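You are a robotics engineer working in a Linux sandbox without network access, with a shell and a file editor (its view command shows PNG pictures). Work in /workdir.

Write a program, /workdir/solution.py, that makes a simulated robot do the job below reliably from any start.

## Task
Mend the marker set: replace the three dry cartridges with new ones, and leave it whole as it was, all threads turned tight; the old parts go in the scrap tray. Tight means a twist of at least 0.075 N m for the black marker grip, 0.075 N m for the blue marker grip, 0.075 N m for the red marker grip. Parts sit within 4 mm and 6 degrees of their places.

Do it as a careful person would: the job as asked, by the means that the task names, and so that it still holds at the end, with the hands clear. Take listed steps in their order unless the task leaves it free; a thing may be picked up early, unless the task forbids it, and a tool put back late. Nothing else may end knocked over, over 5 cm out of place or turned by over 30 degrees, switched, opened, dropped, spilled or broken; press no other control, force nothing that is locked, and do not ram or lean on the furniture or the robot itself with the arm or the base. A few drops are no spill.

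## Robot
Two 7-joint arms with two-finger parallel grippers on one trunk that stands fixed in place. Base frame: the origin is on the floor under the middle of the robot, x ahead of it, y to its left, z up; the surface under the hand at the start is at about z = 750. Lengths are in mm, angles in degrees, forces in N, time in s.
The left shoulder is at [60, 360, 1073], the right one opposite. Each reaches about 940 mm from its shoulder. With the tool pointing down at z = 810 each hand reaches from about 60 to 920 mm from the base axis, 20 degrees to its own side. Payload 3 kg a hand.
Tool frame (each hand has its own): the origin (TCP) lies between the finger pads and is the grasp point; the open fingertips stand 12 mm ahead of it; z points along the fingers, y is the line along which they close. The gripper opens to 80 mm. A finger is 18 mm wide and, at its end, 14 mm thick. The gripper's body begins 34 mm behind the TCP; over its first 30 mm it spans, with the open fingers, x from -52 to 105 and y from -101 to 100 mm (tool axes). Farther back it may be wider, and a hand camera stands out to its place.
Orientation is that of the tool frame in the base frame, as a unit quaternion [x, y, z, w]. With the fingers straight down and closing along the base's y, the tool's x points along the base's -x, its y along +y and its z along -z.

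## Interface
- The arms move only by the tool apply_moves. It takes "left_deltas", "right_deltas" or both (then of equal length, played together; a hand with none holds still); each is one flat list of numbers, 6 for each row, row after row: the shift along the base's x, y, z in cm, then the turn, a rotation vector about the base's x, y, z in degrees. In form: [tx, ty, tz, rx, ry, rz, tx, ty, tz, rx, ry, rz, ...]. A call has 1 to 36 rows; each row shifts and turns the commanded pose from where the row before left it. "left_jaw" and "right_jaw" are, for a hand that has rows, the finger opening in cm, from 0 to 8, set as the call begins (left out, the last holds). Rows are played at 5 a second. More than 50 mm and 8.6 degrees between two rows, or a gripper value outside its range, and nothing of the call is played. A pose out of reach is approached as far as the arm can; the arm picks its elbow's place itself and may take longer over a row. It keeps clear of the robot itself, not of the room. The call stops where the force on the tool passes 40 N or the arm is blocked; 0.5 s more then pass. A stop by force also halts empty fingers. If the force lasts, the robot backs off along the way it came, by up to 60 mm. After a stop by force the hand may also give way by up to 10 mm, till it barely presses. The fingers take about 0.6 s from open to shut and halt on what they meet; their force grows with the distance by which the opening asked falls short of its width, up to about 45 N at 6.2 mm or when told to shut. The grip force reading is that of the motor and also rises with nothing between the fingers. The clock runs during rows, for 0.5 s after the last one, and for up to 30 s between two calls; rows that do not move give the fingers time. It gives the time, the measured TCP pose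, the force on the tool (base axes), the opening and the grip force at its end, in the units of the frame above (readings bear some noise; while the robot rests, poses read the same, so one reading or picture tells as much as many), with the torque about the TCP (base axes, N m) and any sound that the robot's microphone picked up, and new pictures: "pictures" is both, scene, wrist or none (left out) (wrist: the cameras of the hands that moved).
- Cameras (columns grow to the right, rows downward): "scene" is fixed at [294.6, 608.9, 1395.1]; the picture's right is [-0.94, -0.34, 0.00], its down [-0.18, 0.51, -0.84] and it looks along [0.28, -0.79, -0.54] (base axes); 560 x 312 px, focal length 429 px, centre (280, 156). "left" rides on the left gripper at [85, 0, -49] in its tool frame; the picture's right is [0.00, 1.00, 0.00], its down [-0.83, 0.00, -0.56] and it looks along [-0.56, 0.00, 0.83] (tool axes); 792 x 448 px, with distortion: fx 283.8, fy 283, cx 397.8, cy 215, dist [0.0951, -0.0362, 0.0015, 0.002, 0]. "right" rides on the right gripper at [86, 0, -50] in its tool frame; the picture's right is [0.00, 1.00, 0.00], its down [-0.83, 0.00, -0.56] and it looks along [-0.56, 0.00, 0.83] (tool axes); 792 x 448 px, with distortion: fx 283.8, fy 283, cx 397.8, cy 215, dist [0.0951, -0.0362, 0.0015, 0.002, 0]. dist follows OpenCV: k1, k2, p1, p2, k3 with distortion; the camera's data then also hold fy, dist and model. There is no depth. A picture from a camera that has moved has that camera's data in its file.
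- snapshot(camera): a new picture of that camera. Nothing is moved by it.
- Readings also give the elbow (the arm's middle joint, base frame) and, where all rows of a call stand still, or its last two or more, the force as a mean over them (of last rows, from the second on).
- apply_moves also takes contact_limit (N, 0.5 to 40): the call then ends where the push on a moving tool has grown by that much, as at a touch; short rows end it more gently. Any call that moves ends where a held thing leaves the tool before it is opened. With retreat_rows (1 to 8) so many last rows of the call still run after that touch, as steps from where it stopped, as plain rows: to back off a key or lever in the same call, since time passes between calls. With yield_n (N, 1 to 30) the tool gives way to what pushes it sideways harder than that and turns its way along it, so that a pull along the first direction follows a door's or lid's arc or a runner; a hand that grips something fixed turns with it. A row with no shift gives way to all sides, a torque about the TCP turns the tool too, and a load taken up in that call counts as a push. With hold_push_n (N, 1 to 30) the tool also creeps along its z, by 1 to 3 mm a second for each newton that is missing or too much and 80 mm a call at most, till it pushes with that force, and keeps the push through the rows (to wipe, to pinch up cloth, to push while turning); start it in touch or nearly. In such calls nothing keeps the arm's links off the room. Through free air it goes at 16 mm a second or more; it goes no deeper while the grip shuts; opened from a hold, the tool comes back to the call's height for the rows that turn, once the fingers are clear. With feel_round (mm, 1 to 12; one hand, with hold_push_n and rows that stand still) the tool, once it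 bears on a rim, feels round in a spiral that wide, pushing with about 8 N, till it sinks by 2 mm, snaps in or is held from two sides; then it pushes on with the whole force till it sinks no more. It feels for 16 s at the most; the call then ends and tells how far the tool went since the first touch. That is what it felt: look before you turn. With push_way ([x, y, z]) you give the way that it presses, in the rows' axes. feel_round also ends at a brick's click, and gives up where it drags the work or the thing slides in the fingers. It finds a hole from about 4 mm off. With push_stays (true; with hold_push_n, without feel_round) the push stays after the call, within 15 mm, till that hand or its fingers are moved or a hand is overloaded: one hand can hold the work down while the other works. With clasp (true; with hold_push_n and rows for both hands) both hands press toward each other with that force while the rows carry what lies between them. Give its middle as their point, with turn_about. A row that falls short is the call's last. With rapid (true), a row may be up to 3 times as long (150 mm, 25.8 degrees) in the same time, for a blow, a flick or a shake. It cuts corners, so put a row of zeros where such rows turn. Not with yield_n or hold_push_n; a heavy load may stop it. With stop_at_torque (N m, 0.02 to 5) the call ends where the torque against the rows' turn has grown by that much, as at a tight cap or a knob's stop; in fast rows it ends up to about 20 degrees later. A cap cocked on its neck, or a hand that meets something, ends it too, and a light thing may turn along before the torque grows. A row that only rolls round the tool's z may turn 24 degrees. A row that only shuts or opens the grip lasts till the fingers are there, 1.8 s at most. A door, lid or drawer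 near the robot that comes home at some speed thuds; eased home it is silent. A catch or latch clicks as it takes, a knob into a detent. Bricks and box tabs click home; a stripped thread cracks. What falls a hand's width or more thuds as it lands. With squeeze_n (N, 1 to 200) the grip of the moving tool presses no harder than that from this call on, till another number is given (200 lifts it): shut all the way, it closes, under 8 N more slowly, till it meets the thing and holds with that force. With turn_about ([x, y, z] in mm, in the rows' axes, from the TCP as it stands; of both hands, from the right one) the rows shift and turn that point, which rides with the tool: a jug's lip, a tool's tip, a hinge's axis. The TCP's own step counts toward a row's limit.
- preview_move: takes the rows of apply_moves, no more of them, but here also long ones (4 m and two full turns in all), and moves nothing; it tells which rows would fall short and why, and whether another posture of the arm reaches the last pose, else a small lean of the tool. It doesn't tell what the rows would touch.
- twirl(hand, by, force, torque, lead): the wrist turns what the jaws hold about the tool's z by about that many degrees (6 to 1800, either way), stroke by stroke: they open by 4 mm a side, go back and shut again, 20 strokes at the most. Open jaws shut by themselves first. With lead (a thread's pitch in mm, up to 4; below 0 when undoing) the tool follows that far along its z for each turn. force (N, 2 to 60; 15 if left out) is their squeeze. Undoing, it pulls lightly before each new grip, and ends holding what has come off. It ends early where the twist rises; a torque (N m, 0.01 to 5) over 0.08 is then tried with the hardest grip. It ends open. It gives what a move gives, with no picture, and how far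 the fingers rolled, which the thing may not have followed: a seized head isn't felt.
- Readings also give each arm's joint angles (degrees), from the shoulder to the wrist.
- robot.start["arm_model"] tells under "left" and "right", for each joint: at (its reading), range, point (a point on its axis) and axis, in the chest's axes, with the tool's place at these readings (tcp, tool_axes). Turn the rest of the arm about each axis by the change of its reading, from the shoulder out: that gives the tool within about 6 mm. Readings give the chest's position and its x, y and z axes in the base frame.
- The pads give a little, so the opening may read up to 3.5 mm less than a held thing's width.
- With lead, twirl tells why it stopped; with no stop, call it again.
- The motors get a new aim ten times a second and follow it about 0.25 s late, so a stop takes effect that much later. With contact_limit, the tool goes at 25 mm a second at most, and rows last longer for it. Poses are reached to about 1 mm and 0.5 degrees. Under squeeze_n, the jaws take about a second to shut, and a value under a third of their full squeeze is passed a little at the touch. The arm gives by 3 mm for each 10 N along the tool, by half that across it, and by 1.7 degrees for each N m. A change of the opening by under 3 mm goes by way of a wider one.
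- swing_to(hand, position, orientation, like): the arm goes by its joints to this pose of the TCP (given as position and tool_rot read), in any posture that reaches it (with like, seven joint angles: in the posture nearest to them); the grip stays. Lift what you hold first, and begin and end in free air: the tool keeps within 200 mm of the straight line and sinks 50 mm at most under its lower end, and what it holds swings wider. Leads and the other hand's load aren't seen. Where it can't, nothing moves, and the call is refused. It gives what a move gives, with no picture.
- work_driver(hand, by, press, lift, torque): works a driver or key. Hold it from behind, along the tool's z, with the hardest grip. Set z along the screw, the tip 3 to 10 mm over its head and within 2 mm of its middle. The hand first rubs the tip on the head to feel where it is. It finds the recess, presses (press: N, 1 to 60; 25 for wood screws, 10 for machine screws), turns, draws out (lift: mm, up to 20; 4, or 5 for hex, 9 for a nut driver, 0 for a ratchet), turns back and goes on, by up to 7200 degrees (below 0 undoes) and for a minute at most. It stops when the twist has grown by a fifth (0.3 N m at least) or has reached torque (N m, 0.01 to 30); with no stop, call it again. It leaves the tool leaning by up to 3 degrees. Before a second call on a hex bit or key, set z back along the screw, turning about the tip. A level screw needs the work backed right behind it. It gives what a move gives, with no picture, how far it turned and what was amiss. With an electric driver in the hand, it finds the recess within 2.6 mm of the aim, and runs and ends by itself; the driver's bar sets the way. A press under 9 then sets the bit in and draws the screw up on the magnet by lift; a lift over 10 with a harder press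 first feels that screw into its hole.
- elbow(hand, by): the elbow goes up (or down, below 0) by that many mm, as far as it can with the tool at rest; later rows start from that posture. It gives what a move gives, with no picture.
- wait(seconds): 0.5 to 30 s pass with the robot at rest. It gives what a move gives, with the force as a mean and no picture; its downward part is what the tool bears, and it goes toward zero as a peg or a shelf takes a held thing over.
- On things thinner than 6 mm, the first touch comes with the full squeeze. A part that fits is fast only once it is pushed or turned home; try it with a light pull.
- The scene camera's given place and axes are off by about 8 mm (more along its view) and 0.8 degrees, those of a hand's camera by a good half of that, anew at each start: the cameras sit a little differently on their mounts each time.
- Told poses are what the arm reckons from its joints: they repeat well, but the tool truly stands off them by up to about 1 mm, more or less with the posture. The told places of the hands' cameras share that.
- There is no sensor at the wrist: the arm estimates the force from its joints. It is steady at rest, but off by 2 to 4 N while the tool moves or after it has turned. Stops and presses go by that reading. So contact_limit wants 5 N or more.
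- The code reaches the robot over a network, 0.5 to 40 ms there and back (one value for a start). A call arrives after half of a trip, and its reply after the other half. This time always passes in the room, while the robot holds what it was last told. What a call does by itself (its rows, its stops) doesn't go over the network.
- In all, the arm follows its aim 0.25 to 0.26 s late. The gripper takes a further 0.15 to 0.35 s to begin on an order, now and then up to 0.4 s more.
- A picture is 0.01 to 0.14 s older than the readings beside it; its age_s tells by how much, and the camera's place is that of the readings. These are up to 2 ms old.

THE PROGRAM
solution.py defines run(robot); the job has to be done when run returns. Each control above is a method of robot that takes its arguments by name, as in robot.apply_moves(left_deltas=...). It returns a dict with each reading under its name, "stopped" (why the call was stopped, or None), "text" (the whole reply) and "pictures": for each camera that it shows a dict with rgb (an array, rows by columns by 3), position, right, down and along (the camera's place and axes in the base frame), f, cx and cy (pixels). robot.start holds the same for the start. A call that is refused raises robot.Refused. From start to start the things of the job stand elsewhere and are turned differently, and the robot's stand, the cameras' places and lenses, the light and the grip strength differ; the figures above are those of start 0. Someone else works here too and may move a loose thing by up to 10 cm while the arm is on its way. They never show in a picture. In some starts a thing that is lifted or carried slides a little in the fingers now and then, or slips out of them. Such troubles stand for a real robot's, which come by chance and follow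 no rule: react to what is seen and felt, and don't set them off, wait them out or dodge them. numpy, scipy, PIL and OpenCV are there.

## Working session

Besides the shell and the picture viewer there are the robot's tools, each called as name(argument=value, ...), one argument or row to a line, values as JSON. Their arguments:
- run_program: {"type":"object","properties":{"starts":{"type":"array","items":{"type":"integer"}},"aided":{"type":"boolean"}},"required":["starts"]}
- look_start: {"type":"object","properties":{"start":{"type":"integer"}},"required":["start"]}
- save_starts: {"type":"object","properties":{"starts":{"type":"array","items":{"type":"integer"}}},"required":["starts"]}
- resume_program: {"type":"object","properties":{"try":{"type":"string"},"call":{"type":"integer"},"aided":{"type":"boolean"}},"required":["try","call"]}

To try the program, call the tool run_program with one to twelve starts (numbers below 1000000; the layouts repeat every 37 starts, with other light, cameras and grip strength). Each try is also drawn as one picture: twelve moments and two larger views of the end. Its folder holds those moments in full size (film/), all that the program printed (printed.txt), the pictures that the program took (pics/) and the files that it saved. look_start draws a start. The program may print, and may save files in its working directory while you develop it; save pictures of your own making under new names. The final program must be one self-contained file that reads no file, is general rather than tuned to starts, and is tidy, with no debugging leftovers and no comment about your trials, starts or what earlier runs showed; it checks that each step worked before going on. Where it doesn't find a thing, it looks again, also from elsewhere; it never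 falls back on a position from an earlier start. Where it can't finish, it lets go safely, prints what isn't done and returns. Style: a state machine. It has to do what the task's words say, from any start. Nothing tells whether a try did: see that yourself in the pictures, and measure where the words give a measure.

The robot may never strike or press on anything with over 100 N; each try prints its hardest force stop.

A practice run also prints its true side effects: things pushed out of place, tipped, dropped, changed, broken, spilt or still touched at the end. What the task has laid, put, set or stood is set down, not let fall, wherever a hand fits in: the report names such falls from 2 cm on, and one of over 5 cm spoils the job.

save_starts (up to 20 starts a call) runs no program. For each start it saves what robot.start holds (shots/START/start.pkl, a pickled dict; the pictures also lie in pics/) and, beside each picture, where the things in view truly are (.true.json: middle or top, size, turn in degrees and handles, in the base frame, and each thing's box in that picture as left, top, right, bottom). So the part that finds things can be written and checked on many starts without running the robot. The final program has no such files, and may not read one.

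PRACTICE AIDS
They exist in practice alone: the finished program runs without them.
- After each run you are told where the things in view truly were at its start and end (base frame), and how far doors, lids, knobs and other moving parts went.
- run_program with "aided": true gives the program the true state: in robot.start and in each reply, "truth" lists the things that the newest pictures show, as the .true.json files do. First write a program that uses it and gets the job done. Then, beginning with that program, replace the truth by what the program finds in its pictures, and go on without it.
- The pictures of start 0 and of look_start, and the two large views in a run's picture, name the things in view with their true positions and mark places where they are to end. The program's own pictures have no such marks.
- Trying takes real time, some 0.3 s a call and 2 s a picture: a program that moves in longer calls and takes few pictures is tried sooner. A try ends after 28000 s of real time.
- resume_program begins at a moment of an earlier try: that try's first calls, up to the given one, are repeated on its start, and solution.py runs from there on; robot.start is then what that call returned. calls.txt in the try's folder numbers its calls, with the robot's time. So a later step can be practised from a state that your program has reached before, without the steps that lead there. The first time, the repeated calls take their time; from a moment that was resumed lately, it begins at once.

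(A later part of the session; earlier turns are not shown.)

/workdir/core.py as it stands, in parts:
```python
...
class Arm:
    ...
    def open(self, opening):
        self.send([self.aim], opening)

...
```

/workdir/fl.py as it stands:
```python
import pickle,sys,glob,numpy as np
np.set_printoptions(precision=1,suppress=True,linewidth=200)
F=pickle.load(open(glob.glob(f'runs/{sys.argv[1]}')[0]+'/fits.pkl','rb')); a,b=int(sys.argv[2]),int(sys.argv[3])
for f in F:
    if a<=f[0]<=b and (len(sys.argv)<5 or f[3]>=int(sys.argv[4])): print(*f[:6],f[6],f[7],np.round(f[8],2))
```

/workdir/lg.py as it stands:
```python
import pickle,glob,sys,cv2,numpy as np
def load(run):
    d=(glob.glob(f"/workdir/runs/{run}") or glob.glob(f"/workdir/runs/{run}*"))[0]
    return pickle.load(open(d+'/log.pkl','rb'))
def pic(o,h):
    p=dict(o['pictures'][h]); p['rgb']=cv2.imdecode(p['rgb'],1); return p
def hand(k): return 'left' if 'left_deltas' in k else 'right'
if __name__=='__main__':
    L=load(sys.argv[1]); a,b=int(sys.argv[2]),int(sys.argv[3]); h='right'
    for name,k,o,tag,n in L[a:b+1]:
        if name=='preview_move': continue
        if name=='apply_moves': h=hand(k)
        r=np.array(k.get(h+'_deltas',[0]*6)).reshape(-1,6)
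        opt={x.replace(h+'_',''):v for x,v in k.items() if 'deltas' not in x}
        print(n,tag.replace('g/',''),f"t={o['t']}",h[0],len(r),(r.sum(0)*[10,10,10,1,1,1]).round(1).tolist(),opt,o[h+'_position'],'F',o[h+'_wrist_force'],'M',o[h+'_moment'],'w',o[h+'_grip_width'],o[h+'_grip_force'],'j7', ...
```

```bash
cd /workdir && rm -rf src_019 && cp -r src src_019 && cp solution.py solution_dev_019.py && python3 lg.py 019_start86 196 224 | cut -c1-240; python3 fl.py 019_start86 196 224; NC=3 Z=0.66 python3 sh.py 019_start86 199,200,207,213,217,220,223,263,266,267,274
```

```text
196 red.dry:scrap/put_down/find/look t=337.8 r 1 [0.0, 0.0, 0.0, 0.0, 0.0, 0.0] {'pictures': 'wrist'} [752.1, -263.7, 903.3] F [0.2, 2.3, 1.5] M [-0.24, 0.0, 0.02] w 20.2 0.2 j7 -80.7 
198 black.new:fetch/take/approach/try_travel/move t=343.5 r 12 [115.1, 262.2, -20.1, 41.3, -19.7, -48.3] {} [866.9, -0.8, 883.3] F [3.0, 0.4, 2.1] M [0.35, 0.42, 0.09] w 20.2 0.0 j7 -46.8 
199 black.new:fetch/take t=344.7 r 1 [0.2, -0.5, 0.0, -0.1, -0.0, -0.2] {'jaw': np.float64(2.7)} [867.4, -1.9, 882.9] F [3.4, 0.6, 2.4] M [0.23, 0.52, 0.05] w 27.0 0.1 j7 -46.9 
200 black.new:fetch/take/find/look t=345.4 r 1 [0.0, 0.0, 0.0, 0.0, 0.0, 0.0] {'pictures': 'wrist'} [867.4, -1.9, 882.9] F [3.2, 0.8, 2.7] M [0.19, 0.48, 0.03] w 27.0 0.0 j7 -46.9 
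201 black.new:fetch/take/move t=346.4 r 1 [2.2, 2.2, -16.3, -0.1, -0.0, -0.2] {} [869.3, 0.3, 867.2] F [4.1, -1.3, 3.1] M [0.17, 0.68, 0.2] w 27.0 0.1 j7 -46.0 
202 black.new:fetch/take/feel t=348.0 r 3 [0.0, 0.0, -28.0, 0.0, 0.0, 0.0] {'contact_limit': 5} [869.6, -0.1, 839.7] F [-0.7, 1.7, 0.0] M [0.05, -0.13, -0.14] w 27.0 0.1 j7 -46.7 
203 black.new:fetch/take t=349.5 r 2 [0.0, 0.0, 0.0, 0.0, 0.0, 0.0] {'squeeze_n': 22.0, 'jaw': 0.0} [869.6, 0.0, 838.5] F [-0.9, -0.7, -2.0] M [0.13, -0.29, 0.14] w 11.2 18.7 j7 -46.5 
204 black.new:fetch/move t=350.8 r 3 [0.0, 0.0, 45.0, 0.0, 0.0, 0.0] {} [869.5, 0.2, 883.9] F [-1.9, 2.1, -0.9] M [0.07, -0.11, -0.33] w 11.2 17.8 j7 -44.8 
206 black.new:insert/carry/approach/try_travel/move t=354.4 r 11 [-210.1, -171.1, 70.7, 0.0, 0.0, 30.0] {} [659.1, -171.7, 954.9] F [-0.3, 1.8, -0.8] M [0.03, -0.09, -0.04] w 11.2 18.4 j7 -109.5 
207 black.new:insert/look t=355.1 r 1 [0.2, 0.7, -0.3, 0.1, 0.3, 0.3] {'pictures': 'wrist'} [659.8, -170.1, 954.9] F [-1.9, 1.9, -0.3] M [-0.07, -0.22, -0.14] w 11.2 18.5 j7 -108.5 
208 black.new:insert/move t=358.1 r 6 [69.2, 174.6, -35.6, 2.7, -1.2, -0.1] {} [729.1, 4.2, 918.7] F [-1.4, 2.1, -2.0] M [-0.1, -0.11, -0.07] w 11.2 17.9 j7 -93.6 
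209 black.new:insert/feel t=360.0 r 7 [0.0, 0.0, -20.0, 0.0, 0.0, 0.0] {'contact_limit': 5} [729.4, 4.2, 898.5] F [0.2, 0.6, 3.6] M [-0.13, 0.09, -0.01] w 11.2 18.6 j7 -95.4 
210 black.new:insert/feel t=362.8 r 6 [0.0, 0.0, -56.0, 0.0, 0.0, 0.0] {'contact_limit': 5} [728.4, 4.5, 843.6] F [0.6, -1.0, -1.9] M [0.13, 0.02, -0.01] w 11.2 18.4 j7 -100.4 
211 black.new:insert/let_go t=363.9 r 1 [0.0, 0.0, 0.0, 0.0, 0.0, 0.0] {'jaw': 2.0} [728.4, 4.3, 843.2] F [-0.2, -0.4, -2.3] M [0.08, -0.18, 0.05] w 20.2 0.1 j7 -100.4 
212 black.new:insert/move t=364.8 r 2 [0.0, 0.0, 43.0, 0.0, 0.0, 0.0] {} [728.5, 4.7, 885.4] F [1.0, 0.7, -1.3] M [0.11, -0.02, 0.08] w 20.2 0.0 j7 -97.3 
213 black.new:insert/find/look t=365.5 r 1 [0.0, 0.0, 0.0, 0.0, 0.0, 0.0] {'pictures': 'wrist'} [728.9, 4.3, 885.9] F [-0.6, -1.9, -2.6] M [0.45, -0.17, 0.08] w 20.2 0.0 j7 -97.4 
214 black.new:recover/rise t=366.9 r 1 [0.0, -0.0, 0.2, -0.0, -0.0, 0.1] {'jaw': 3.3} [728.9, 4.3, 885.8] F [-0.5, -1.4, -2.7] M [0.38, -0.2, 0.03] w 33.1 0.0 j7 -97.4 
215 black.new:recover/rise/move t=368.2 r 4 [0.0, 0.0, 51.7, 0.0, 0.0, 0.0] {} [728.6, 4.5, 937.5] F [-0.1, -0.9, -3.5] M [0.39, -0.15, 0.15] w 33.1 0.0 j7 -91.9 
217 black.new:recover/look_from/try_travel/move t=373.2 r 22 [-39.6, 10.0, 60.0, -45.0, 16.4, -85.0] {} [689.2, 14.1, 997.5] F [-0.1, -2.9, -1.5] M [0.27, -0.28, 0.02] w 33.1 0.0 j7 39.7 
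218 black.new:recover/look_from/look t=373.9 r 1 [0.0, 0.1, 0.3, -0.1, 0.1, -0.1] {'pictures': 'wrist'} [689.3, 14.0, 997.4] F [-0.4, -2.1, -2.0] M [0.21, -0.31, -0.03] w 33.1 0.1 j7 39.6 
220 black.new:recover/look_from/try_travel/move t=375.9 r 6 [-1.4, -159.8, 0.4, -0.1, 0.1, -0.1] {} [687.8, -146.1, 998.9] F [-1.8, -1.7, -0.8] M [0.24, -0.46, -0.01] w 33.1 0.0 j7 27.8 
221 black.new:recover/look_from/look t=376.6 r 1 [0.1, 0.3, -0.7, 0.1, -0.1, 0.0] {'pictures': 'wrist'} [687.9, -145.9, 997.5] F [-0.7, -1.0, -0.6] M [0.12, -0.44, -0.02] w 33.1 0.0 j7 27.8 
223 black.new:recover/look_from/try_travel/move t=380.0 r 14 [60.2, 19.6, -19.7, 0.1, -0.2, 85.0] {} [748.2, -126.7, 977.5] F [-1.3, -1.3, -3.3] M [-0.09, -0.3, -0.09] w 33.1 0.1 j7 -53.5 
224 black.new:recover/look_from/look t=380.7 r 1 [-0.1, 0.3, 0.3, 0.1, -0.1, 0.3] {'pictures': 'wrist'} [748.2, -126.2, 978.6] F [-2.4, -0.1, -4.7] M [-0.12, -0.41, -0.09] w 33.1 0.0 j7 -53.9 
196 fit_flat tray 1 0.89 153 [0.5 0.  0.3 0. ] [ 726.5 -230.3  748.2] [0. 0. 1.]
196 fit_stick dry red cartridge 1 0.95 100 [ 2.1 -1.6 -0.2 -3.4 -0.3] [ 757.2 -179.4  757.5] [-0. -1.  0.]
196 fit_stick dry red cartridge 1 0.45 102 [ 0.2  1.8 -0.  -3.5  0. ] [ 732.3 -182.4  757.9] [ 0.2 -1.  -0. ]
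196 fit_stick dry red cartridge 1 0.29 102 [-1.3  4.3  0.  -1.9  0. ] [ 707.4 -193.2  757.9] [ 0.5 -0.8 -0. ]
196 fit_stick dry red cartridge 1 0.25 102 [ 4.3 -1.3  0.1  1.   0.4] [ 693.4 -199.3  758.3] [ 0.7 -0.7 -0. ]
196 fit_stick dry red cartridge 1 0.49 106 [ 1.4 -0.2  0.1 -3.3  0. ] [ 736.5 -193.   758. ] [-0. -1. -0.]
196 fit_stick dry red cartridge 1 0.55 104 [ 2.   4.8  0.1 -3.2  0.1] [ 756.9 -185.5  758.2] [-0. -1. -0.]
196 fit_stick dry red cartridge 1 0.25 104 [ 1.6  1.2 -0.   0.6 -0.2] [ 683.8 -213.9  757.7] [ 0.8 -0.6  0. ]
196 fit_stick dry red cartridge 1 0.35 98 [-4.5  1.   0.   1.5  0. ] [ 744.9 -276.3  757.9] [ 0.1  1.  -0. ]
196 fit_stick dry red cartridge 1 0.65 102 [ 1.7 -5.5 -0.1 -3.2 -0.2] [ 736.7 -180.8  757.7] [-0. -1.  0.]
196 fit_stick dry red cartridge 1 0.73 92 [ 2.   4.8  0.1 -7.4  0.1] [ 734.8 -263.   758.1] [ 0.  1. -0.]
196 fit_stick dry red cartridge 1 0.62 95 [ 3.5 -0.7  0.  -5.   0.1] [ 715.8 -270.9  758. ] [-0.  1. -0.]
196 fit_stick dry red cartridge 1 0.48 104 [ 1.3  0.1  0.  -1.2  0. ] [ 714.6 -190.2  758. ] [ 0. -1. -0.]
196 fit_stick dry red cartridge 1 0.32 101 [ 3.2 -1.1 -0.1  3.5  0. ] [ 696.8 -186.4  757.9] [-0. -1. -0.]
196 fit_stick dry red cartridge 1 0.47 100 [-2.   1.3  0.1  5.7 -0.1] [ 730.8 -278.9  757.9] [0.1 1.  0. ]
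196 fit_stick dry red cartridge 1 0.19 100 [-1.4  1.   0.  -2.5 -0. ] [ 714.3 -285.   757.9] [0.6 0.8 0. ]
196 fit_stick dry red cartridge 1 0.32 103 [ 1.6 -4.5 -0.1  0.1  0.1] [ 774.4 -181.2  758. ] [-0.2 -1.  -0. ]
196 fit_stick dry red cartridge 1 0.33 92 [ 3.4 -1.2 -0.1  0.4  0.1] [ 693.5 -271.5  757.9] [ 0.  1. -0.]
196 fit_stick dry red cartridge 1 0.3 102 [-4.6 -0.2 -0.1 -0.5  0.1] [ 675.2 -285.7  757.9] [ 0.8  0.6 -0. ]
196 fit_stick dry red cartridge 1 0.29 98 [-0.4  1.3  0.1 -1.4 -0.1] [ 737.4 -278.9  757.9] [-0.1  1.   0. ]
196 fit_stick dry red cartridge 1 0.2 97 [ 1.4 -1.  -0.   0.1  0. ] [ 758.3 -277.8  757.9] [-0.4  0.9 -0. ]
196 fit_stick dry red cartridge 1 0.29 98 [-0.3  0.9  0.   3.9 -0.1] [ 725.8 -275.9  757.9] [0.4 0.9 0. ]
196 fit_stick dry red cartridge 1 0.17 99 [-0.3 -0.6 -0.  -0.3 -0. ] [ 723.  -173.1  757.9] [ 0.4 -0.9  0. ]
196 fit_stick dry red cartridge 1 0.09 99 [-2.4  2.6  0.1 -1.6  0. ] [ 704.4 -171.9  758. ] [-0.3 -1.  -0. ]
196 fit_stick dry red cartridge 1 0.55 96 [ 2.1 -0.3  0.1 -7.1 -0.1] [ 755.2 -273.1  757.9] [0. 1. 0.]
196 fit_stick dry red cartridge 1 0.61 102 [ 1.2 -1.7  0.  -1.  -0.1] [ 714.3 -179.5  757.9] [ 0. -1.  0.]
196 fit_stick dry red cartridge 1 0.16 105 [ 0.8  2.2  0.  -2.6  0. ] [ 754.8 -286.8  757.9] [-0.6  0.8 -0. ]
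196 fit_stick dry red cartridge 1 0.23 104 [1.5 1.  0.  0.2 0. ] [ 758.1 -195.2  758. ] [-0.4 -0.9 -0. ]
196 fit_stick dry red cartridge 1 0.41 94 [ 0.4 -4.   0.  -7.1 -0.1] [ 693.5 -286.8  757.9] [0. 1. 0.]
196 fit_stick dry red cartridge 1 0.3 102 [-0.7  2.9  0.1  0.3  0.1] [ 758.3 -180.7  758.1] [-0.4 -0.9 -0. ]
196 fit_stick dry red cartridge 1 0.5 97 [-1.2  4.9  0.   5.5  0.2] [ 731.5 -262.7  758.1] [ 0.1  1.  -0. ]
196 fit_stick dry blue cartridge 1 0.91 102 [ 1.6 -2.8 -0.1 -3.4 -0.3] [ 736.7 -180.5  757.6] [-0. -1.  0.]
196 fit_stick dry blue cartridge 1 0.41 102 [ 0.8  3.6  0.  -3.8  0.1] [ 713.1 -183.1  758. ] [ 0.2 -1.  -0. ]
196 fit_stick dry blue cartridge 1 0.27 77 [0.4 2.3 0.  2.6 0.1] [ 750.6 -188.1  758. ] [ 0.1 -1.  -0. ]
196 fit_stick dry blue cartridge 1 0.49 106 [ 1.4 -0.2  0.1 -3.3  0. ] [ 736.5 -193.   758. ] [-0. -1. -0.]
196 fit_stick dry blue cartridge 1 0.5 80 [ 0.2  2.7 -0.   5.2 -0. ] [ 760.4 -184.6  757.8] [-0.3 -1.   0. ]
196 fit_stick dry blue cartridge 1 0.27 101 [-0.9 -1.6  0.   2.3  0.2] [ 679.9 -198.6  758.1] [ 0.6 -0.8 -0. ]
196 fit_stick dry blue cartridge 1 0.38 66 [-2.7 -0.2 -0.   3.7  0.1] [ 748.6 -277.7  757.9] [ 0.1  1.  -0. ]
196 fit_stick dry blue cartridge 1 0.73 92 [ 2.   4.8  0.1 -7.4  0.1] [ 734.8 -263.   758.1] [ 0.  1. -0.]
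196 fit_stick dry blue cartridge 1 0.48 104 [ 1.3  0.1  0.  -1.2  0. ] [ 714.6 -190.2  758. ] [ 0. -1. -0.]
196 fit_stick dry blue cartridge 1 0.62 95 [ 3.5 -0.7  0.  -5.   0.1] [ 715.8 -270.9  758. ] [-0.  1. -0.]
196 fit_stick dry blue cartridge 1 0.22 84 [ 0.1 -2.5 -0.1  0.7 -0.1] [ 722.8 -187.8  757.8] [ 0.5 -0.9  0. ]
196 fit_stick dry blue cartridge 1 0.17 94 [ 1.5 -1.9 -0.1 -0.6 -0.1] [ 725.  -199.3  757.8] [ 0.4 -0.9  0. ]
196 fit_stick dry blue cartridge 1 0.47 100 [-2.   1.3  0.1  5.7 -0.1] [ 730.8 -278.9  757.9] [0.1 1.  0. ]
196 fit_stick dry blue cartridge 1 0.32 101 [ 3.2 -1.1 -0.1  3.5  0. ] [ 696.8 -186.4  757.9] [-0. -1. -0.]
196 fit_stick dry blue cartridge 1 0.23 87 [-3.4  1.8  0.   0.1  0. ] [ 714.1 -285.4  757.9] [ 0.6  0.8 -0. ]
196 fit_stick dry blue cartridge 1 0.61 102 [ 1.2 -1.7  0.  -1.  -0.1] [ 714.3 -179.5  757.9] [ 0. -1.  0.]
196 fit_stick dry blue cartridge 1 0.61 92 [ 2.1 -4.5 -0.1 -3.3 -0.2] [ 757.1 -179.8  757.7] [-0. -1.  0.]
196 fit_stick dry blue cartridge 1 0.32 98 [-4.6 -0.2 -0.1 -0.5  0.1] [ 675.2 -285.7  757.9] [ 0.8  0.6 -0. ]
196 fit_stick dry blue cartridge 1 0.29 98 [-0.4  1.3  0.1 -1.4 -0.1] [ 737.4 -278.9  757.9] [-0.1  1.   0. ]
196 fit_stick dry blue cartridge 1 0.19 87 [ 1.  -0.7  0.   0.3 -0.1] [ 757.9 -277.5  757.9] [-0.4  0.9  0. ]
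196 fit_stick dry blue cartridge 1 0.33 92 [ 3.4 -1.2 -0.1  0.4  0.1] [ 693.5 -271.5  757.9] [ 0.  1. -0.]
196 fit_stick dry blue cartridge 1 0.15 84 [-0.3 -0.6 -0.  -0.1 -0. ] [ 722.9 -173.2  757.9] [ 0.4 -0.9  0. ]
196 fit_stick dry blue cartridge 1 0.36 54 [ 0.1 -0.2 -0.  -0.9  0.1] [ 758.3 -272.8  757.9] [-0.1  1.  -0. ]
196 fit_stick dry blue cartridge 1 0.35 82 [-0.3  0.8  0.   3.9 -0.1] [ 725.8 -276.   757.9] [0.4 0.9 0. ]
196 fit_stick dry blue cartridge 1 0.16 104 [ 0.9  2.   0.  -0.9  0. ] [ 756.  -286.2  757.9] [-0.6  0.8 -0. ]
196 fit_stick dry blue cartridge 1 0.09 99 [-2.4  2.6  0.1 -1.6  0. ] [ 704.4 -171.9  758. ] [-0.3 -1.  -0. ]
196 fit_stick dry blue cartridge 1 0.41 94 [ 0.4 -4.   0.  -7.1 -0.1] [ 693.5 -286.8  757.9] [0. 1. 0.]
196 fit_stick dry blue cartridge 1 0.5 97 [-1.2  4.9  0.   5.5  0.2] [ 731.5 -262.7  758.1] [ 0.1  1.  -0. ]
196 fit_stick dry blue cartridge 1 0.31 74 [ 0.6 -2.6 -0.1 -1.6  0.1] [ 758.6 -267.4  757.9] [-0.3  0.9 -0. ]
196 fit_stick dry blue cartridge 1 0.3 78 [ 1.4  0.5 -0.   1.   0.1] [ 770.1 -288.1  758. ] [-0.3  1.  -0. ]
196 fit_stick dry black cartridge 1 0.52 58 [ 0.6 -3.4 -0.1  2.3 -0. ] [ 751.1 -191.3  757.8] [ 0.1 -1.   0. ]
196 fit_stick dry black cartridge 1 0.57 52 [-0.7  1.  -0.   3.  -0.1] [ 729.1 -187.   757.8] [ 0.1 -1.   0. ]
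196 fit_stick dry black cartridge 1 0.61 54 [-2.9  1.1  0.1  3.6 -0.2] [ 748.3 -266.4  757.8] [0.1 1.  0. ]
196 fit_stick dry black cartridge 1 0.44 61 [-2.6  2.5 -0.   3.8  0.2] [ 748.7 -277.5  758. ] [ 0.1  1.  -0. ]
196 fit_stick dry black cartridge 1 0.88 82 [ 1.2  5.9  0.1 -1.  -0.2] [ 714.3 -179.4  757.8] [ 0. -1.  0.]
196 fit_stick dry black cartridge 1 0.34 60 [-0.4  1.2  0.   4.  -0.1] [ 725.8 -275.6  757.9] [0.4 0.9 0. ]
196 fit_stick dry black cartridge 1 0.33 53 [-0.5 -2.1 -0.1 -0.3 -0.2] [ 722.8 -187.1  757.6] [ 0.4 -0.9  0. ]
196 fit_stick dry black cartridge 1 0.22 61 [ 1.3 -0.6  0.  -0.2 -0.1] [ 757.9 -277.4  757.9] [-0.4  0.9  0. ]
196 fit_stick dry black cartridge 1 0.28 49 [-0.5 -0.9 -0.  -0.6  0.1] [ 723.1 -173.3  758. ] [ 0.4 -0.9 -0. ]
196 fit_stick dry black cartridge 1 0.5 64 [-1.7  0.6 -0.1  5.   0.2] [ 730.7 -279.5  758. ] [ 0.1  1.  -0. ]
196 fit_stick dry black cartridge 1 0.14 78 [-2.9  2.3  0.1 -1.6 -0. ] [ 703.8 -172.2  758. ] [-0.3 -1.   0. ]
196 fit_stick dry black cartridge 1 0.5 42 [-2.1 -0.6 -0.  -1.3 -0. ] [ 735.7 -268.2  757.9] [-0.1  1.   0. ]
196 fit_stick dry black cartridge 1 0.67 56 [-1.8  0.1  0.   5.4 -0.1] [ 730.8 -267.5  757.9] [0.1 1.  0. ]
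196 fit_stick dry black cartridge 1 0.34 57 [-1.8 -0.3  0.1  4.1  0.2] [ 758.  -197.9  758.1] [-0.4 -0.9 -0. ]
196 fit_stick dry black cartridge 1 0.45 56 [-2.4 -0.5 -0.   3.1 -0.1] [ 738.  -181.6  757.8] [-0.2 -1.   0. ]
196 fit_stick dry black cartridge 1 0.36 82 [3.1 0.9 0.  4.  0.1] [ 696.2 -189.4  758. ] [-0. -1. -0.]
196 fit_stick dry black cartridge 1 0.42 46 [ 0.2  0.1 -0.  -1.   0.1] [ 758.3 -270.   757.9] [-0.1  1.  -0. ]
196 fit_stick dry black cartridge 1 0.34 50 [-2.6  0.5 -0.  -4.2 -0.1] [ 749.  -172.5  757.8] [ 0.1 -1.   0. ]
196 fit_stick dry black cartridge 1 0.35 50 [-1.  -0.8 -0.1  5.  -0.2] [ 760.5 -185.6  757.7] [-0.4 -0.9  0. ]
196 fit_stick dry black cartridge 1 0.21 74 [-0.9 -0.3  0.   2.9 -0. ] [ 695.8 -275.5  757.9] [0.7 0.7 0. ]
196 fit_stick dry black cartridge 1 0.38 85 [ 0.8 -1.6 -0.1 -6.8  0.2] [ 694.1 -269.3  758. ] [ 0.  1. -0.]
196 fit_stick dry black cartridge 1 0.19 90 [ 1.2 -0.8  0.   3.1 -0.1] [ 709.1 -286.4  757.9] [-0.3  1.   0. ]
196 fit_stick dry black cartridge 1 0.22 70 [ 0.7  0.9  0.1 -1.   0.1] [ 693.5 -208.5  758. ] [ 0.7 -0.8 -0. ]
196 fit_stick dry black cartridge 1 0.2 87 [ 5.8 -3.5 -0.  -1.8 -0.1] [ 734.7 -283.1  757.8] [-0.5  0.9  0. ]
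196 fit_stick dry black cartridge 1 0.41 51 [-1.3  0.4  0.  -4.   0.1] [ 727.7 -172.7  758. ] [ 0.1 -1.  -0. ]
196 fit_stick dry black cartridge 1 0.51 49 [-1.3  0.2  0.   4.4  0.2] [ 758.  -180.8  758.1] [-0.2 -1.  -0. ]
196 fit_stick dry black cartridge 1 0.27 77 [-0.4 -1.9 -0.1  4.1  0. ] [ 705.8 -278.7  757.9] [ 0.4  0.9 -0. ]
196 fit_stick dry black cartridge 1 0.25 89 [ 4.4 -1.9 -0.  -2.  -0. ] [ 743.8 -290.6  757.9] [-0.6  0.8  0. ]
196 fit_stick dry black cartridge 1 0.64 88 [ 3.5  0.6  0.1 -5.  -0.3] [ 715.8 -269.6  757.8] [-0.  1.  0.]
196 fit_stick dry black cartridge 1 0.35 54 [-0.   0.4 -0.  -1.4 -0.1] [ 735.4 -194.3  757.8] [ 0.3 -1.   0. ]
200 fit_flat block 1 0.92 96 [-0.9 -1.2  0.3 -0.2] [863.7  43.3 748.2] [0. 0. 1.]
200 fit_stick new black cartridge 1 0.61 109 [3.4 3.1 0.4] [869.5   0.4 752.3] [0. 0. 1.]
207 held new black cartridge 1 0 0 [-4.7 -0.5  2.7] [62.5 -0.5 55.9] [-0.7 -0.  -0.7]
207 fit_flat holder 1 0.69 186 [-0.4 -0.4 -0.1  0.3] [729.1 -54.9 747.8] [0. 0. 1.]
213 fit_flat holder 1 0.51 304 [-0.4 -1.1  0.5 -0.6] [728.7 -56.  748.4] [0. 0. 1.]
213 fit_stick new black cartridge 1 0.32 34 [-0.3  0.  -0. ] [728.9   2.  757.3] [0. 0. 1.]
224 fit_flat holder 3 0.73 858 [ 0.3  1.3 -0.8  0.4] [729.  -54.8 747.1] [0. 0. 1.]
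224 fit_flat tray 3 0.96 215 [-0.9  0.2 -0.7 -0.2] [ 725.6 -230.1  747.2] [0. 0. 1.]
224 fit_flat block 3 0.8 218 [ 0.4 -0.3 -0.5  0.1] [864.1  43.  747.4] [0. 0. 1.]
224 fit_stick red grip 3 0.91 250 [-0.3  0.1 -0.1] [ 656.8 -151.1  747.4] [-0. -0.  1.]
224 fit_flat block 3 0.79 220 [ 0.   0.  -0.5  0. ] [864.1  43.  747.4] [0. 0. 1.]
224 fit_stick new red cartridge 3 0.85 132 [-0.4  0.3  0.1] [851.4  38.1 751.9] [0. 0. 1.]
224 fit_stick blue grip 3 0.9 256 [-0.4  0.5  0.1] [657.1 -78.3 748. ] [-0. -0.  1.]
224 fit_flat block 3 0.79 220 [-0.   0.  -0.5  0. ] [864.1  43.  747.4] [0. 0. 1.]
224 fit_stick new blue cartridge 3 0.88 130 [-1.  -0.8  0.1] [835.9  78.2 752.3] [0. 0. 1.]
224 fit_stick black grip 3 0.86 168 [ 0.  -0.7  0.3] [666.1  49.3 747.9] [-0.  0.  1.]
6
```

```bash
cd /workdir && NC=2 Z=1 python3 sh.py 019_start86 200,207,213,218,224,267
```

```text
6
```

View /workdir/v/a.png

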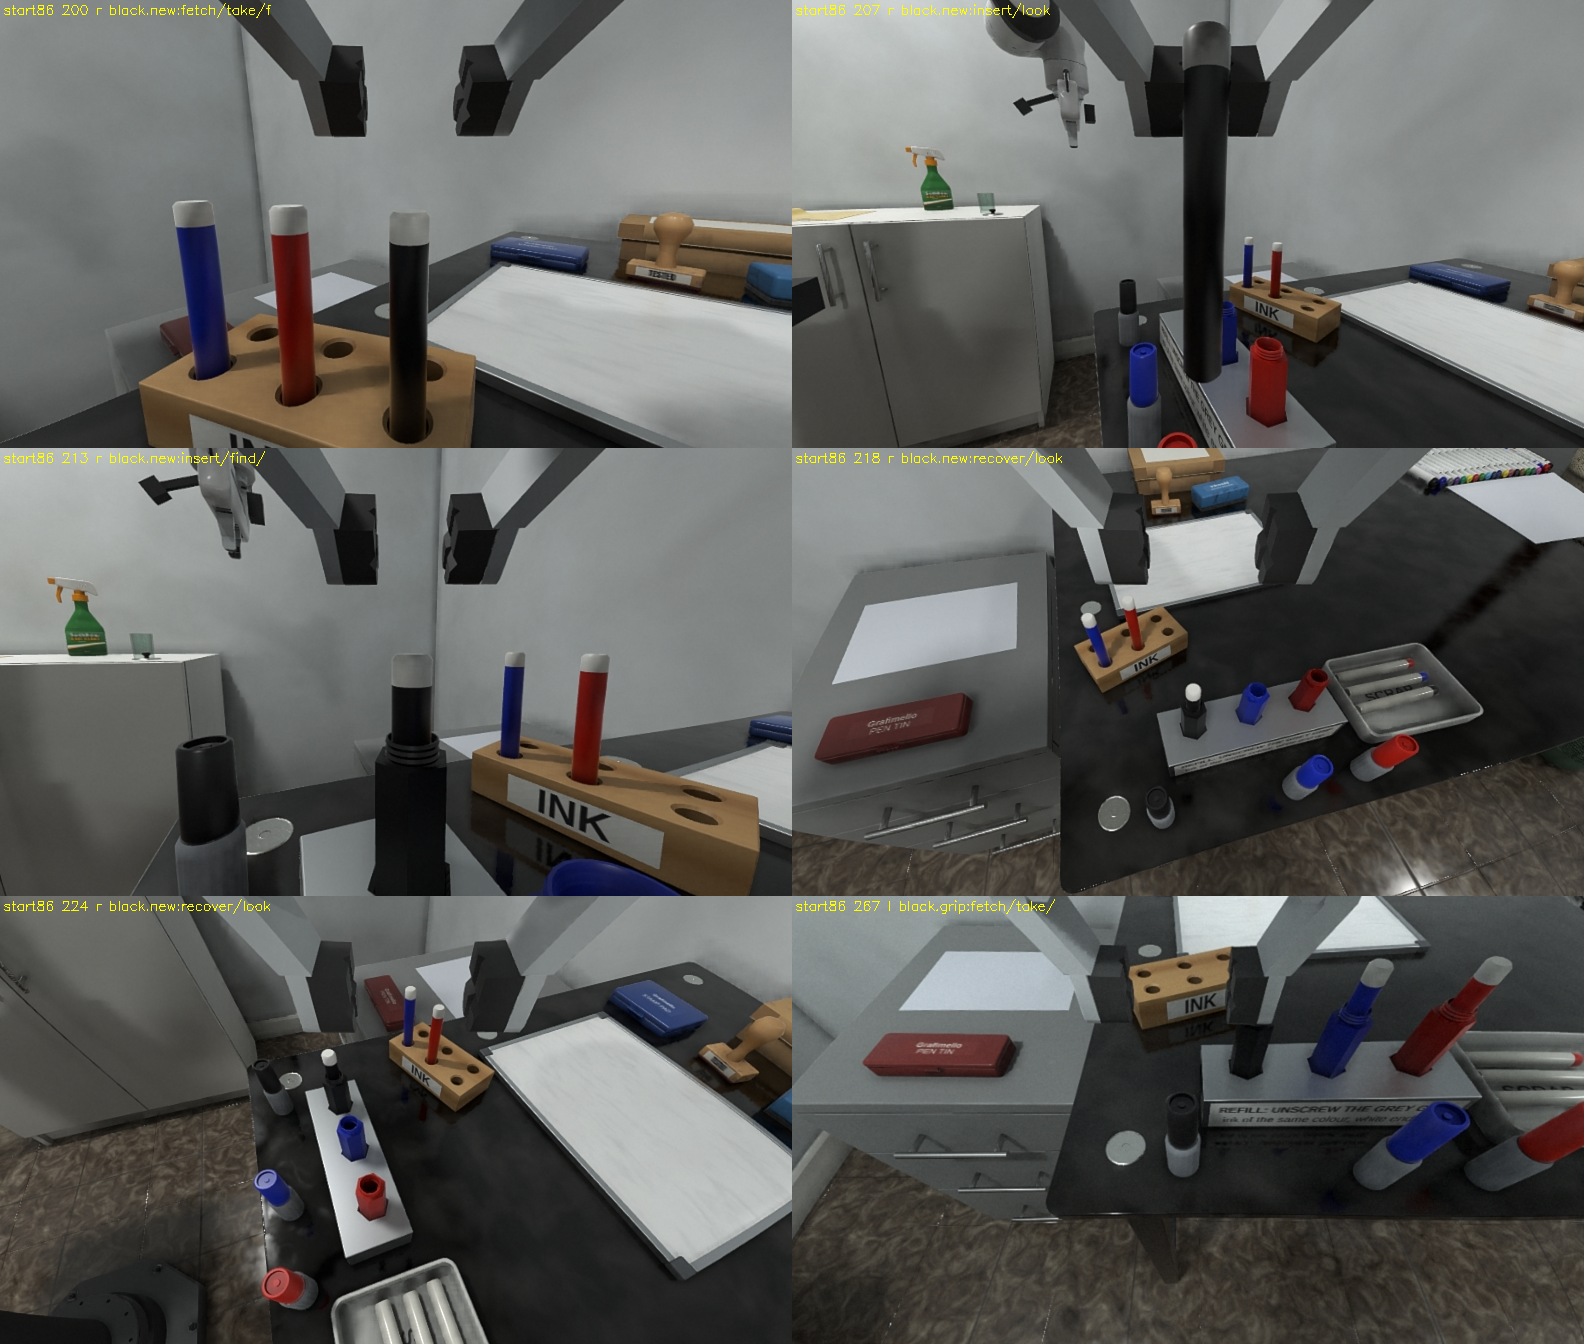

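```bash
cd /workdir && export OMP_NUM_THREADS=1 && python3 - <<'E'
import pickle,glob,numpy as np
from lg import *
for d in sorted(glob.glob('runs/019_*')):
    S=pickle.load(open(d+'/search.pkl','rb')); b=S[0][1]; L=pickle.load(open(d+'/log.pkl','rb'))
    z=[];w=[]
    for name,k,o,tag,n in L:
        if name=='apply_moves' and 'squeeze_n' in k and tag.endswith('take') and 'grip' in tag:
            h=hand(k); z.append(round(o[h+'_position'][2]-(861.9 if 'unscrew' in tag else 866 if 'tighten' in tag else 788.5),1)); w.append(o[h+'_wrist_force'][2])
    print(d[-7:],round(b['table'],1),z,max(w),'| after survey:', None if len(S)<3 else ('tray' if S[1][1]['tray'] is None else '', 'block' if S[1][1]['ink_block'] is None else '', [s[0] for s in S[1][1]['sticks']][2::3]))
E
python3 lg.py 019_start84 76 103 | cut -c1-220; NC=3 Z=0.66 python3 sh.py 019_start84 61,91,95,102,129,130
```

```text
start63 749.8 [-0.1, -0.1, 0.1, -0.2, 0.2, 0.3, -0.5, -0.5, -1.1] 1.1 | after survey: ('tray', '', ['block', 'block', 'block'])
start74 748.9 [-1.4, -1.8, -0.9, -0.5, -0.5, -1.9, -1.2, -1.2, -1.8] 2.0 | after survey: None
start78 747.6 [-1.3, -2.7, -3.1, -1.8, -1.9, -3.6, -3.6, -2.8, -3.4] 1.6 | after survey: None
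start79 748.4 [-1.6, -1.8, -1.8, -1.1, -1.2, -2.4, -1.4, -1.5, -1.2] 1.7 | after survey: None
start80 748.6 [-1.3, -1.8, -1.4, -1.3, -1.9, -2.5, -1.5, -2.3, -1.3] 1.4 | after survey: None
start81 749.2 [-0.6, -0.6, -1.3, -0.8, -0.3, -1.8, -0.3, -1.0, -1.3] 2.2 | after survey: None
start82 749.3 [0.8, 1.0, -1.6, 2.1, -0.3, 0.4, 0.8, -1.5, -1.9] 4.9 | after survey: ('tray', '', ['block', 'block', 'block'])
start83 748.7 [-1.5, -1.1, -1.2, -1.0, -1.3, -1.4, -1.4, -0.7, -1.0] 1.4 | after survey: ('', '', ['lost', 'lost', 'block'])
start84 748.9 [-0.5, -1.2, -1.2, 0.1, -1.2, -2.2, -1.4, -1.0, -1.5] 0.6 | after survey: None
start85 748.8 [-1.1, -1.0, -1.3, -0.1, -1.4, -1.3, -0.9, -1.4, -2.5] 2.4 | after survey: None
start86 747.9 [-1.8, -2.0, -2.5, -2.1, -1.0, -1.7, -2.8, -2.4, -2.7] 0.7 | after survey: ('', '', ['block', 'block', 'barrel'])
start87 748.1 [-0.3, -2.9, -2.8, -0.2, -0.1, -2.5, -3.0, -2.7, -2.9] 3.7 | after survey: None
76 blue.grip:unscrew/take/find/look t=143.8 r 1 [0.0, 0.0, 0.0, 0.0, 0.0, 0.0] {'pictures': 'wrist'} [680.3, -104.5, 918.9] F [-0.1, 2.8, -2.0] M [0.0, 0.14, -0.02] w 33.4 0.0 j7 -133.5 
77 blue.grip:unscrew/take/find/move t=146.6 r 11 [-0.2, 0.1, -0.1, -0.2, -0.2, -240.2] {} [680.2, -104.2, 918.7] F [0.0, -0.9, 1.4] M [-0.24, -0.09, 0.09] w 33.4 0.0 j7 89.7 
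78 blue.grip:unscrew/take/move t=147.5 r 1 [-0.6, -0.0, -7.8, 0.0, 0.0, 0.0] {} [679.6, -104.5, 910.9] F [1.0, -0.7, 1.4] M [-0.16, 0.03, 0.12] w 33.4 0.2 j7 89.1 
79 blue.grip:unscrew/take/feel t=150.0 r 5 [0.0, 0.0, -50.0, 0.0, 0.0, 0.0] {'contact_limit': 5} [679.6, -104.6, 860.7] F [-0.8, -0.5, -0.4] M [0.08, -0.05, 0.01] w 33.4 0.0 j7 90.3 
80 blue.grip:unscrew/take t=151.3 r 2 [0.0, 0.0, 0.0, 0.0, 0.0, 0.0] {'squeeze_n': 40.0, 'jaw': 0.0} [679.6, -104.5, 860.7] F [-1.0, -0.3, -0.3] M [0.05, -0.1, -0.01] w 21.4 25.2 j7 90.3 
81 blue.grip:unscrew/screw t=154.2 r 12 [0.0, 0.0, 1.4, 0.0, 0.0, 260.0] {} [679.8, -104.2, 862.1] F [-0.5, 1.3, -1.7] M [0.1, 0.24, -0.16] w 21.4 25.1 j7 -148.1 
82 blue.grip:unscrew/screw t=155.3 r 1 [0.0, 0.0, 0.0, 0.0, 0.0, 0.0] {'jaw': 3.3} [679.8, -104.2, 861.9] F [-0.4, 2.9, -3.5] M [0.26, 0.23, -0.16] w 33.4 0.0 j7 -147.9 
83 blue.grip:unscrew/screw t=158.3 r 12 [0.0, 0.0, 0.0, 0.0, 0.0, -260.0] {} [679.8, -104.1, 861.6] F [0.4, -0.9, -0.6] M [-0.03, -0.08, -0.03] w 33.4 0.0 j7 89.8 
84 blue.grip:unscrew/screw t=159.8 r 2 [0.0, 0.0, 0.0, 0.0, 0.0, 0.0] {'squeeze_n': 22.0, 'jaw': 0.0} [679.7, -104.2, 861.6] F [0.3, -1.2, -0.6] M [-0.01, -0.08, -0.06] w 21.3 19.1 j7 89.7 
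85 blue.grip:unscrew/screw t=162.8 r 12 [0.0, 0.0, 1.4, 0.0, 0.0, 260.0] {} [679.7, -104.2, 863.4] F [0.3, 2.7, -1.4] M [0.16, 0.34, -0.14] w 21.1 19.5 j7 -148.0 
86 blue.grip:unscrew/screw t=163.8 r 1 [0.0, 0.0, 0.0, 0.0, 0.0, 0.0] {'jaw': 3.3} [679.7, -104.2, 863.4] F [0.6, 3.3, -2.8] M [0.18, 0.32, -0.12] w 33.1 0.0 j7 -148.0 
87 blue.grip:unscrew/screw t=166.8 r 12 [0.0, 0.0, 0.0, 0.0, 0.0, -260.0] {} [679.7, -103.6, 863.5] F [-0.3, -0.5, -0.7] M [-0.08, -0.04, -0.07] w 33.1 0.0 j7 90.7 
88 blue.grip:unscrew/screw t=168.2 r 2 [0.0, 0.0, 0.0, 0.0, 0.0, 0.0] {'squeeze_n': 22.0, 'jaw': 0.0} [679.9, -103.9, 863.5] F [-0.5, 0.2, -0.7] M [-0.11, -0.04, -0.09] w 21.3 19.1 j7 90.2 
89 blue.grip:unscrew/screw t=171.2 r 12 [0.0, 0.0, 1.2, 0.0, 0.0, 260.0] {} [679.3, -104.0, 864.9] F [-0.3, 2.6, -1.8] M [0.22, 0.19, -0.02] w 21.1 19.2 j7 -148.0 
90 blue.grip:unscrew/move t=172.1 r 2 [0.0, 0.0, 18.0, 0.0, 0.0, 0.0] {} [679.9, -104.0, 882.9] F [-1.0, 3.4, -3.5] M [0.18, 0.17, -0.16] w 21.1 19.4 j7 -148.4 
91 blue.grip:unscrew/look t=172.8 r 1 [0.0, 0.0, 0.0, 0.0, 0.0, 0.0] {'pictures': 'wrist'} [679.8, -103.9, 882.6] F [-0.9, 3.5, -3.3] M [0.2, 0.18, -0.14] w 21.1 19.5 j7 -148.4 
92 blue.grip:unscrew/move t=173.7 r 2 [-0.3, -0.4, 20.3, 0.1, 0.1, -0.1] {} [679.0, -104.3, 902.4] F [-0.2, 3.1, -4.3] M [0.23, 0.2, -0.12] w 21.1 18.9 j7 -149.0 
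94 blue.grip:park/carry/approach/try_travel/move t=181.1 r 30 [-68.1, 32.1, -19.1, 0.0, 0.0, -212.4] {} [612.0, -73.3, 884.5] F [0.1, 0.7, -1.3] M [0.03, -0.01, -0.07] w 21.1 19.6 j7 52.7 
95 blue.grip:park/look t=181.8 r 1 [-0.5, 0.7, -0.4, -0.1, 0.1, -0.0] {'pictures': 'wrist'} [611.7, -73.3, 883.2] F [0.1, 0.2, -1.5] M [0.1, 0.04, -0.07] w 21.1 18.7 j7 52.7 
96 blue.grip:park/put_down/move t=183.6 r 1 [-0.4, -0.4, -36.0, -1.7, -5.6, -0.0] {} [611.4, -73.7, 847.4] F [1.1, -1.4, -0.7] M [0.2, 0.08, -0.04] w 21.1 19.2 j7 60.8 
97 blue.grip:park/put_down/feel t=185.8 r 5 [0.0, 0.0, -44.0, 0.0, 0.0, 0.0] {'contact_limit': 5} [610.8, -73.4, 802.5] F [-0.2, 1.1, 0.0] M [-0.15, -0.01, -0.15] w 21.1 18.9 j7 63.4 
98 blue.grip:park/put_down/feel t=187.5 r 7 [0.0, 0.0, -26.0, 0.0, 0.0, 0.0] {'contact_limit': 5} [611.1, -73.1, 787.8] F [-0.9, 0.1, -1.5] M [0.12, -0.13, 0.1] w 21.3 19.4 j7 64.0 STOP
99 blue.grip:park/put_down/feel t=188.2 r 1 [0.0, 0.0, 3.0, 0.0, 0.0, 0.0] {} [611.3, -73.2, 791.2] F [-0.6, -0.1, -2.6] M [0.14, -0.12, 0.02] w 21.3 19.3 j7 63.9 
100 blue.grip:park/put_down/feel t=189.4 r 7 [0.0, 0.0, -13.4, 0.0, 0.0, 0.0] {'contact_limit': 5} [611.5, -73.5, 787.7] F [0.4, 0.4, 0.6] M [-0.13, 0.01, -0.01] w 21.3 19.2 j7 63.9 STOP
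101 blue.grip:park/put_down/let_go t=190.5 r 1 [0.0, 0.0, 0.0, 0.0, 0.0, 0.0] {'jaw': 3.3} [611.5, -73.5, 787.7] F [0.4, 0.5, 0.7] M [-0.13, 0.02, 0.0] w 33.3 0.0 j7 64.0 
102 blue.grip:park/put_down/move t=191.6 r 3 [0.0, 0.0, 109.7, 0.0, 0.0, 0.0] {} [610.3, -74.2, 897.6] F [-0.3, -0.9, 0.9] M [0.04, -0.02, 0.0] w 33.3 0.0 j7 57.9 
103 blue.grip:park/put_down/find/look t=192.3 r 1 [0.0, 0.0, 0.0, 0.0, 0.0, 0.0] {'pictures': 'wrist'} [610.6, -74.3, 898.0] F [-0.3, -0.7, 1.3] M [0.04, 0.01, -0.02] w 33.3 0.0 j7 57.9 
4
```

```bash
cd /workdir && export OMP_NUM_THREADS=1 && python3 lg.py 019_start82 42 116 | grep -E "take(/feel)? " | cut -c1-220; python3 lg.py 019_start82 260 380 | grep -E "take(/feel)? " | cut -c1-220; python3 fl.py 019_start84 92 104; python3 - <<'E'
import pickle,glob,numpy as np
np.set_printoptions(precision=1,suppress=True,linewidth=200)
for d in sorted(glob.glob('runs/019_*')):
    F=pickle.load(open(d+'/fits.pkl','rb'))
    print(d[-7:],' '.join(f"{np.degrees(np.arctan2(-f[8][0],-f[8][2])):.1f}/{f[6][2]:.1f}" for f in F if f[1]=='held' and 'grip' in f[2]))
E
NC=3 Z=1.3 CROP=200,0,600,448 python3 sh.py 019_start84 61,91,95,103,129,131
```

```text
45 black.grip:unscrew/take t=93.7 l 1 [-0.2, -0.8, -0.2, -0.2, -0.1, 0.0] {'jaw': np.float64(3.3)} [679.5, 102.1, 919.6] F [0.4, 4.8, 2.3] M [-0.08, -0.12, -0.13] w 33.4 0.1 j7 -172.7 
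53 black.grip:unscrew/take/feel t=105.8 l 5 [0.0, 0.0, -50.0, 0.0, 0.0, 0.0] {'contact_limit': 5} [679.7, 101.5, 862.7] F [0.5, -0.8, -0.2] M [0.08, 0.01, -0.04] w 33.4 0.1 j7 -172.2 
54 black.grip:unscrew/take t=107.2 l 2 [0.0, 0.0, 0.0, 0.0, 0.0, 0.0] {'squeeze_n': 40.0, 'jaw': 0.0} [679.7, 101.5, 862.7] F [0.6, -0.8, 0.2] M [0.05, 0.0, -0.05] w 21.0 34.2 j7 -172.2 
88 blue.grip:unscrew/take/feel t=166.7 l 5 [0.0, 0.0, -50.0, 0.0, 0.0, 0.0] {'contact_limit': 5} [679.5, 43.8, 863.0] F [0.8, 0.5, -1.3] M [-0.1, -0.05, -0.07] w 32.5 0.2 j7 -172.2 
89 blue.grip:unscrew/take t=168.1 l 2 [0.0, 0.0, 0.0, 0.0, 0.0, 0.0] {'squeeze_n': 40.0, 'jaw': 0.0} [679.5, 43.9, 862.9] F [1.1, 0.6, -0.2] M [-0.09, -0.01, -0.07] w 21.0 35.3 j7 -172.2 
263 black.grip:fetch/take t=449.2 l 1 [0.2, -0.4, 0.0, -0.1, 0.2, -0.2] {'jaw': np.float64(3.3)} [619.8, 147.7, 884.1] F [-0.4, -0.1, -2.1] M [-0.11, -0.07, 0.01] w 33.2 0.1 j7 14.7 
266 black.grip:fetch/take/feel t=453.6 l 5 [0.0, 0.0, -50.0, 0.0, 0.0, 0.0] {'contact_limit': 5} [619.9, 148.2, 790.6] F [-1.1, -0.7, 0.6] M [0.1, -0.09, 0.13] w 33.2 0.1 j7 11.4 
267 black.grip:fetch/take t=455.1 l 2 [0.0, 0.0, 0.0, 0.0, 0.0, 0.0] {'squeeze_n': 22.0, 'jaw': 0.0} [619.9, 148.3, 790.6] F [-0.6, -0.5, 0.1] M [0.1, -0.06, 0.13] w 21.4 19.4 j7 11.4 
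287 black.grip:tighten/take/feel t=482.4 l 5 [0.0, 0.0, -50.0, 0.0, 0.0, 0.0] {'contact_limit': 5} [679.0, 102.4, 865.6] F [-0.6, -0.3, -0.7] M [0.0, -0.07, 0.02] w 33.4 0.0 j7 73.3 
288 black.grip:tighten/take t=484.0 l 2 [0.0, 0.0, 0.0, 0.0, 0.0, 0.0] {'squeeze_n': 22.0, 'jaw': 0.0} [679.0, 102.5, 865.7] F [-0.7, -0.7, -0.7] M [0.05, -0.11, -0.01] w 21.4 19.8 j7 73.3 
310 blue.grip:fetch/take t=536.3 r 1 [-0.2, -1.2, 0.0, 0.0, 0.0, -0.2] {'jaw': np.float64(3.3)} [610.2, 19.8, 883.8] F [-1.8, 2.1, -0.1] M [-0.28, -0.03, 0.12] w 33.2 0.0 j7 46.1 
313 blue.grip:fetch/take/feel t=540.6 r 5 [0.0, 0.0, -50.0, 0.0, 0.0, 0.0] {'contact_limit': 5} [606.5, 21.4, 788.9] F [0.1, 0.6, 0.8] M [-0.08, -0.01, 0.21] w 33.2 0.0 j7 47.3 
314 blue.grip:fetch/take t=542.4 r 2 [0.0, 0.0, 0.0, 0.0, 0.0, 0.0] {'squeeze_n': 22.0, 'jaw': 0.0} [606.5, 21.3, 788.9] F [0.2, 0.3, 0.6] M [-0.08, 0.01, 0.2] w 21.4 19.9 j7 47.3 
336 blue.grip:tighten/take/feel t=575.9 l 5 [0.0, 0.0, -50.0, 0.0, 0.0, 0.0] {'contact_limit': 5} [679.0, 43.7, 866.9] F [-0.2, 0.1, 0.6] M [-0.08, -0.01, 0.0] w 33.4 0.1 j7 82.0 
337 blue.grip:tighten/take t=577.8 l 2 [0.0, 0.0, 0.0, 0.0, 0.0, 0.0] {'squeeze_n': 22.0, 'jaw': 0.0} [679.1, 43.7, 866.8] F [-0.1, 0.3, 0.4] M [-0.09, -0.01, -0.02] w 21.4 19.1 j7 82.0 
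359 red.grip:fetch/take/feel t=628.0 l 5 [0.0, 0.0, -50.0, 0.0, 0.0, 0.0] {'contact_limit': 5} [617.6, -52.9, 786.9] F [-0.3, -0.6, 3.3] M [0.07, -0.13, 0.01] w 32.8 0.0 j7 -124.4 
360 red.grip:fetch/take t=629.6 l 2 [0.0, 0.0, 0.0, 0.0, 0.0, 0.0] {'squeeze_n': 22.0, 'jaw': 0.0} [617.4, -53.0, 787.0] F [-0.1, -0.1, 4.9] M [0.14, 0.03, 0.06] w 21.6 19.9 j7 -124.3 
95 held blue grip 1 0 0 [-4.   1.1  0.2] [ 4.   1.1 38.3] [-0.1 -0.  -1. ]
95 fit_flat holder 1 0.78 205 [ 0.1 -0.1 -0.   0.1] [ 679.5 -104.4  748.9] [0. 0. 1.]
103 fit_stick blue grip 1 0.83 132 [ 3.7 -1.5 -0.5] [615.4 -74.2 748.7] [0. 0. 1.]
start63 -0.6/0.3 -0.6/0.9 -1.7/-0.1 -0.5/-0.9 0.0/0.1 -0.3/1.1
start74 -0.8/0.3 -1.1/0.3 -1.6/-0.6 -0.6/-0.5 -0.2/0.7 -0.2/0.2
start78 -0.3/0.2 -0.5/-0.4 -0.8/-0.1 -0.6/-1.2 -1.1/0.2 -0.0/1.4
start79 -0.6/0.3 1.0/-0.7 -0.7/-1.0 -1.0/0.7 -0.3/0.8 -0.2/1.1
start80 -0.3/-0.3 2.3/0.6 -0.6/-0.9 -0.6/0.3 -0.3/1.2 -0.1/0.8
start81 -1.2/-0.4 -0.6/0.3 -1.5/0.8 -0.9/-0.0 0.1/-0.0 -0.7/0.9
start82 -0.5/1.8 2.9/1.7 -0.4/-0.5 -1.3/-1.4 -1.3/-1.4 -0.2/2.0
start83 -0.5/0.9 0.0/0.5 0.3/1.3 -1.0/-0.3 -0.2/-0.3 -1.2/-0.0
start84 -0.3/1.2 5.8/0.2 -0.5/0.1 -0.3/-1.4 -1.7/1.7 -1.4/0.3
start85 -0.3/0.8 1.0/0.5 0.0/1.6 -0.8/0.6 -0.5/1.0 -1.0/0.4
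start86 -0.8/0.2 0.5/-0.0 -1.1/1.0 -0.7/0.3 0.5/0.7 -0.5/1.6
start87 -0.5/1.2 -0.6/-0.4 -0.3/-1.0 -0.6/-1.9 -0.7/-0.8 1.1/2.0
5
```

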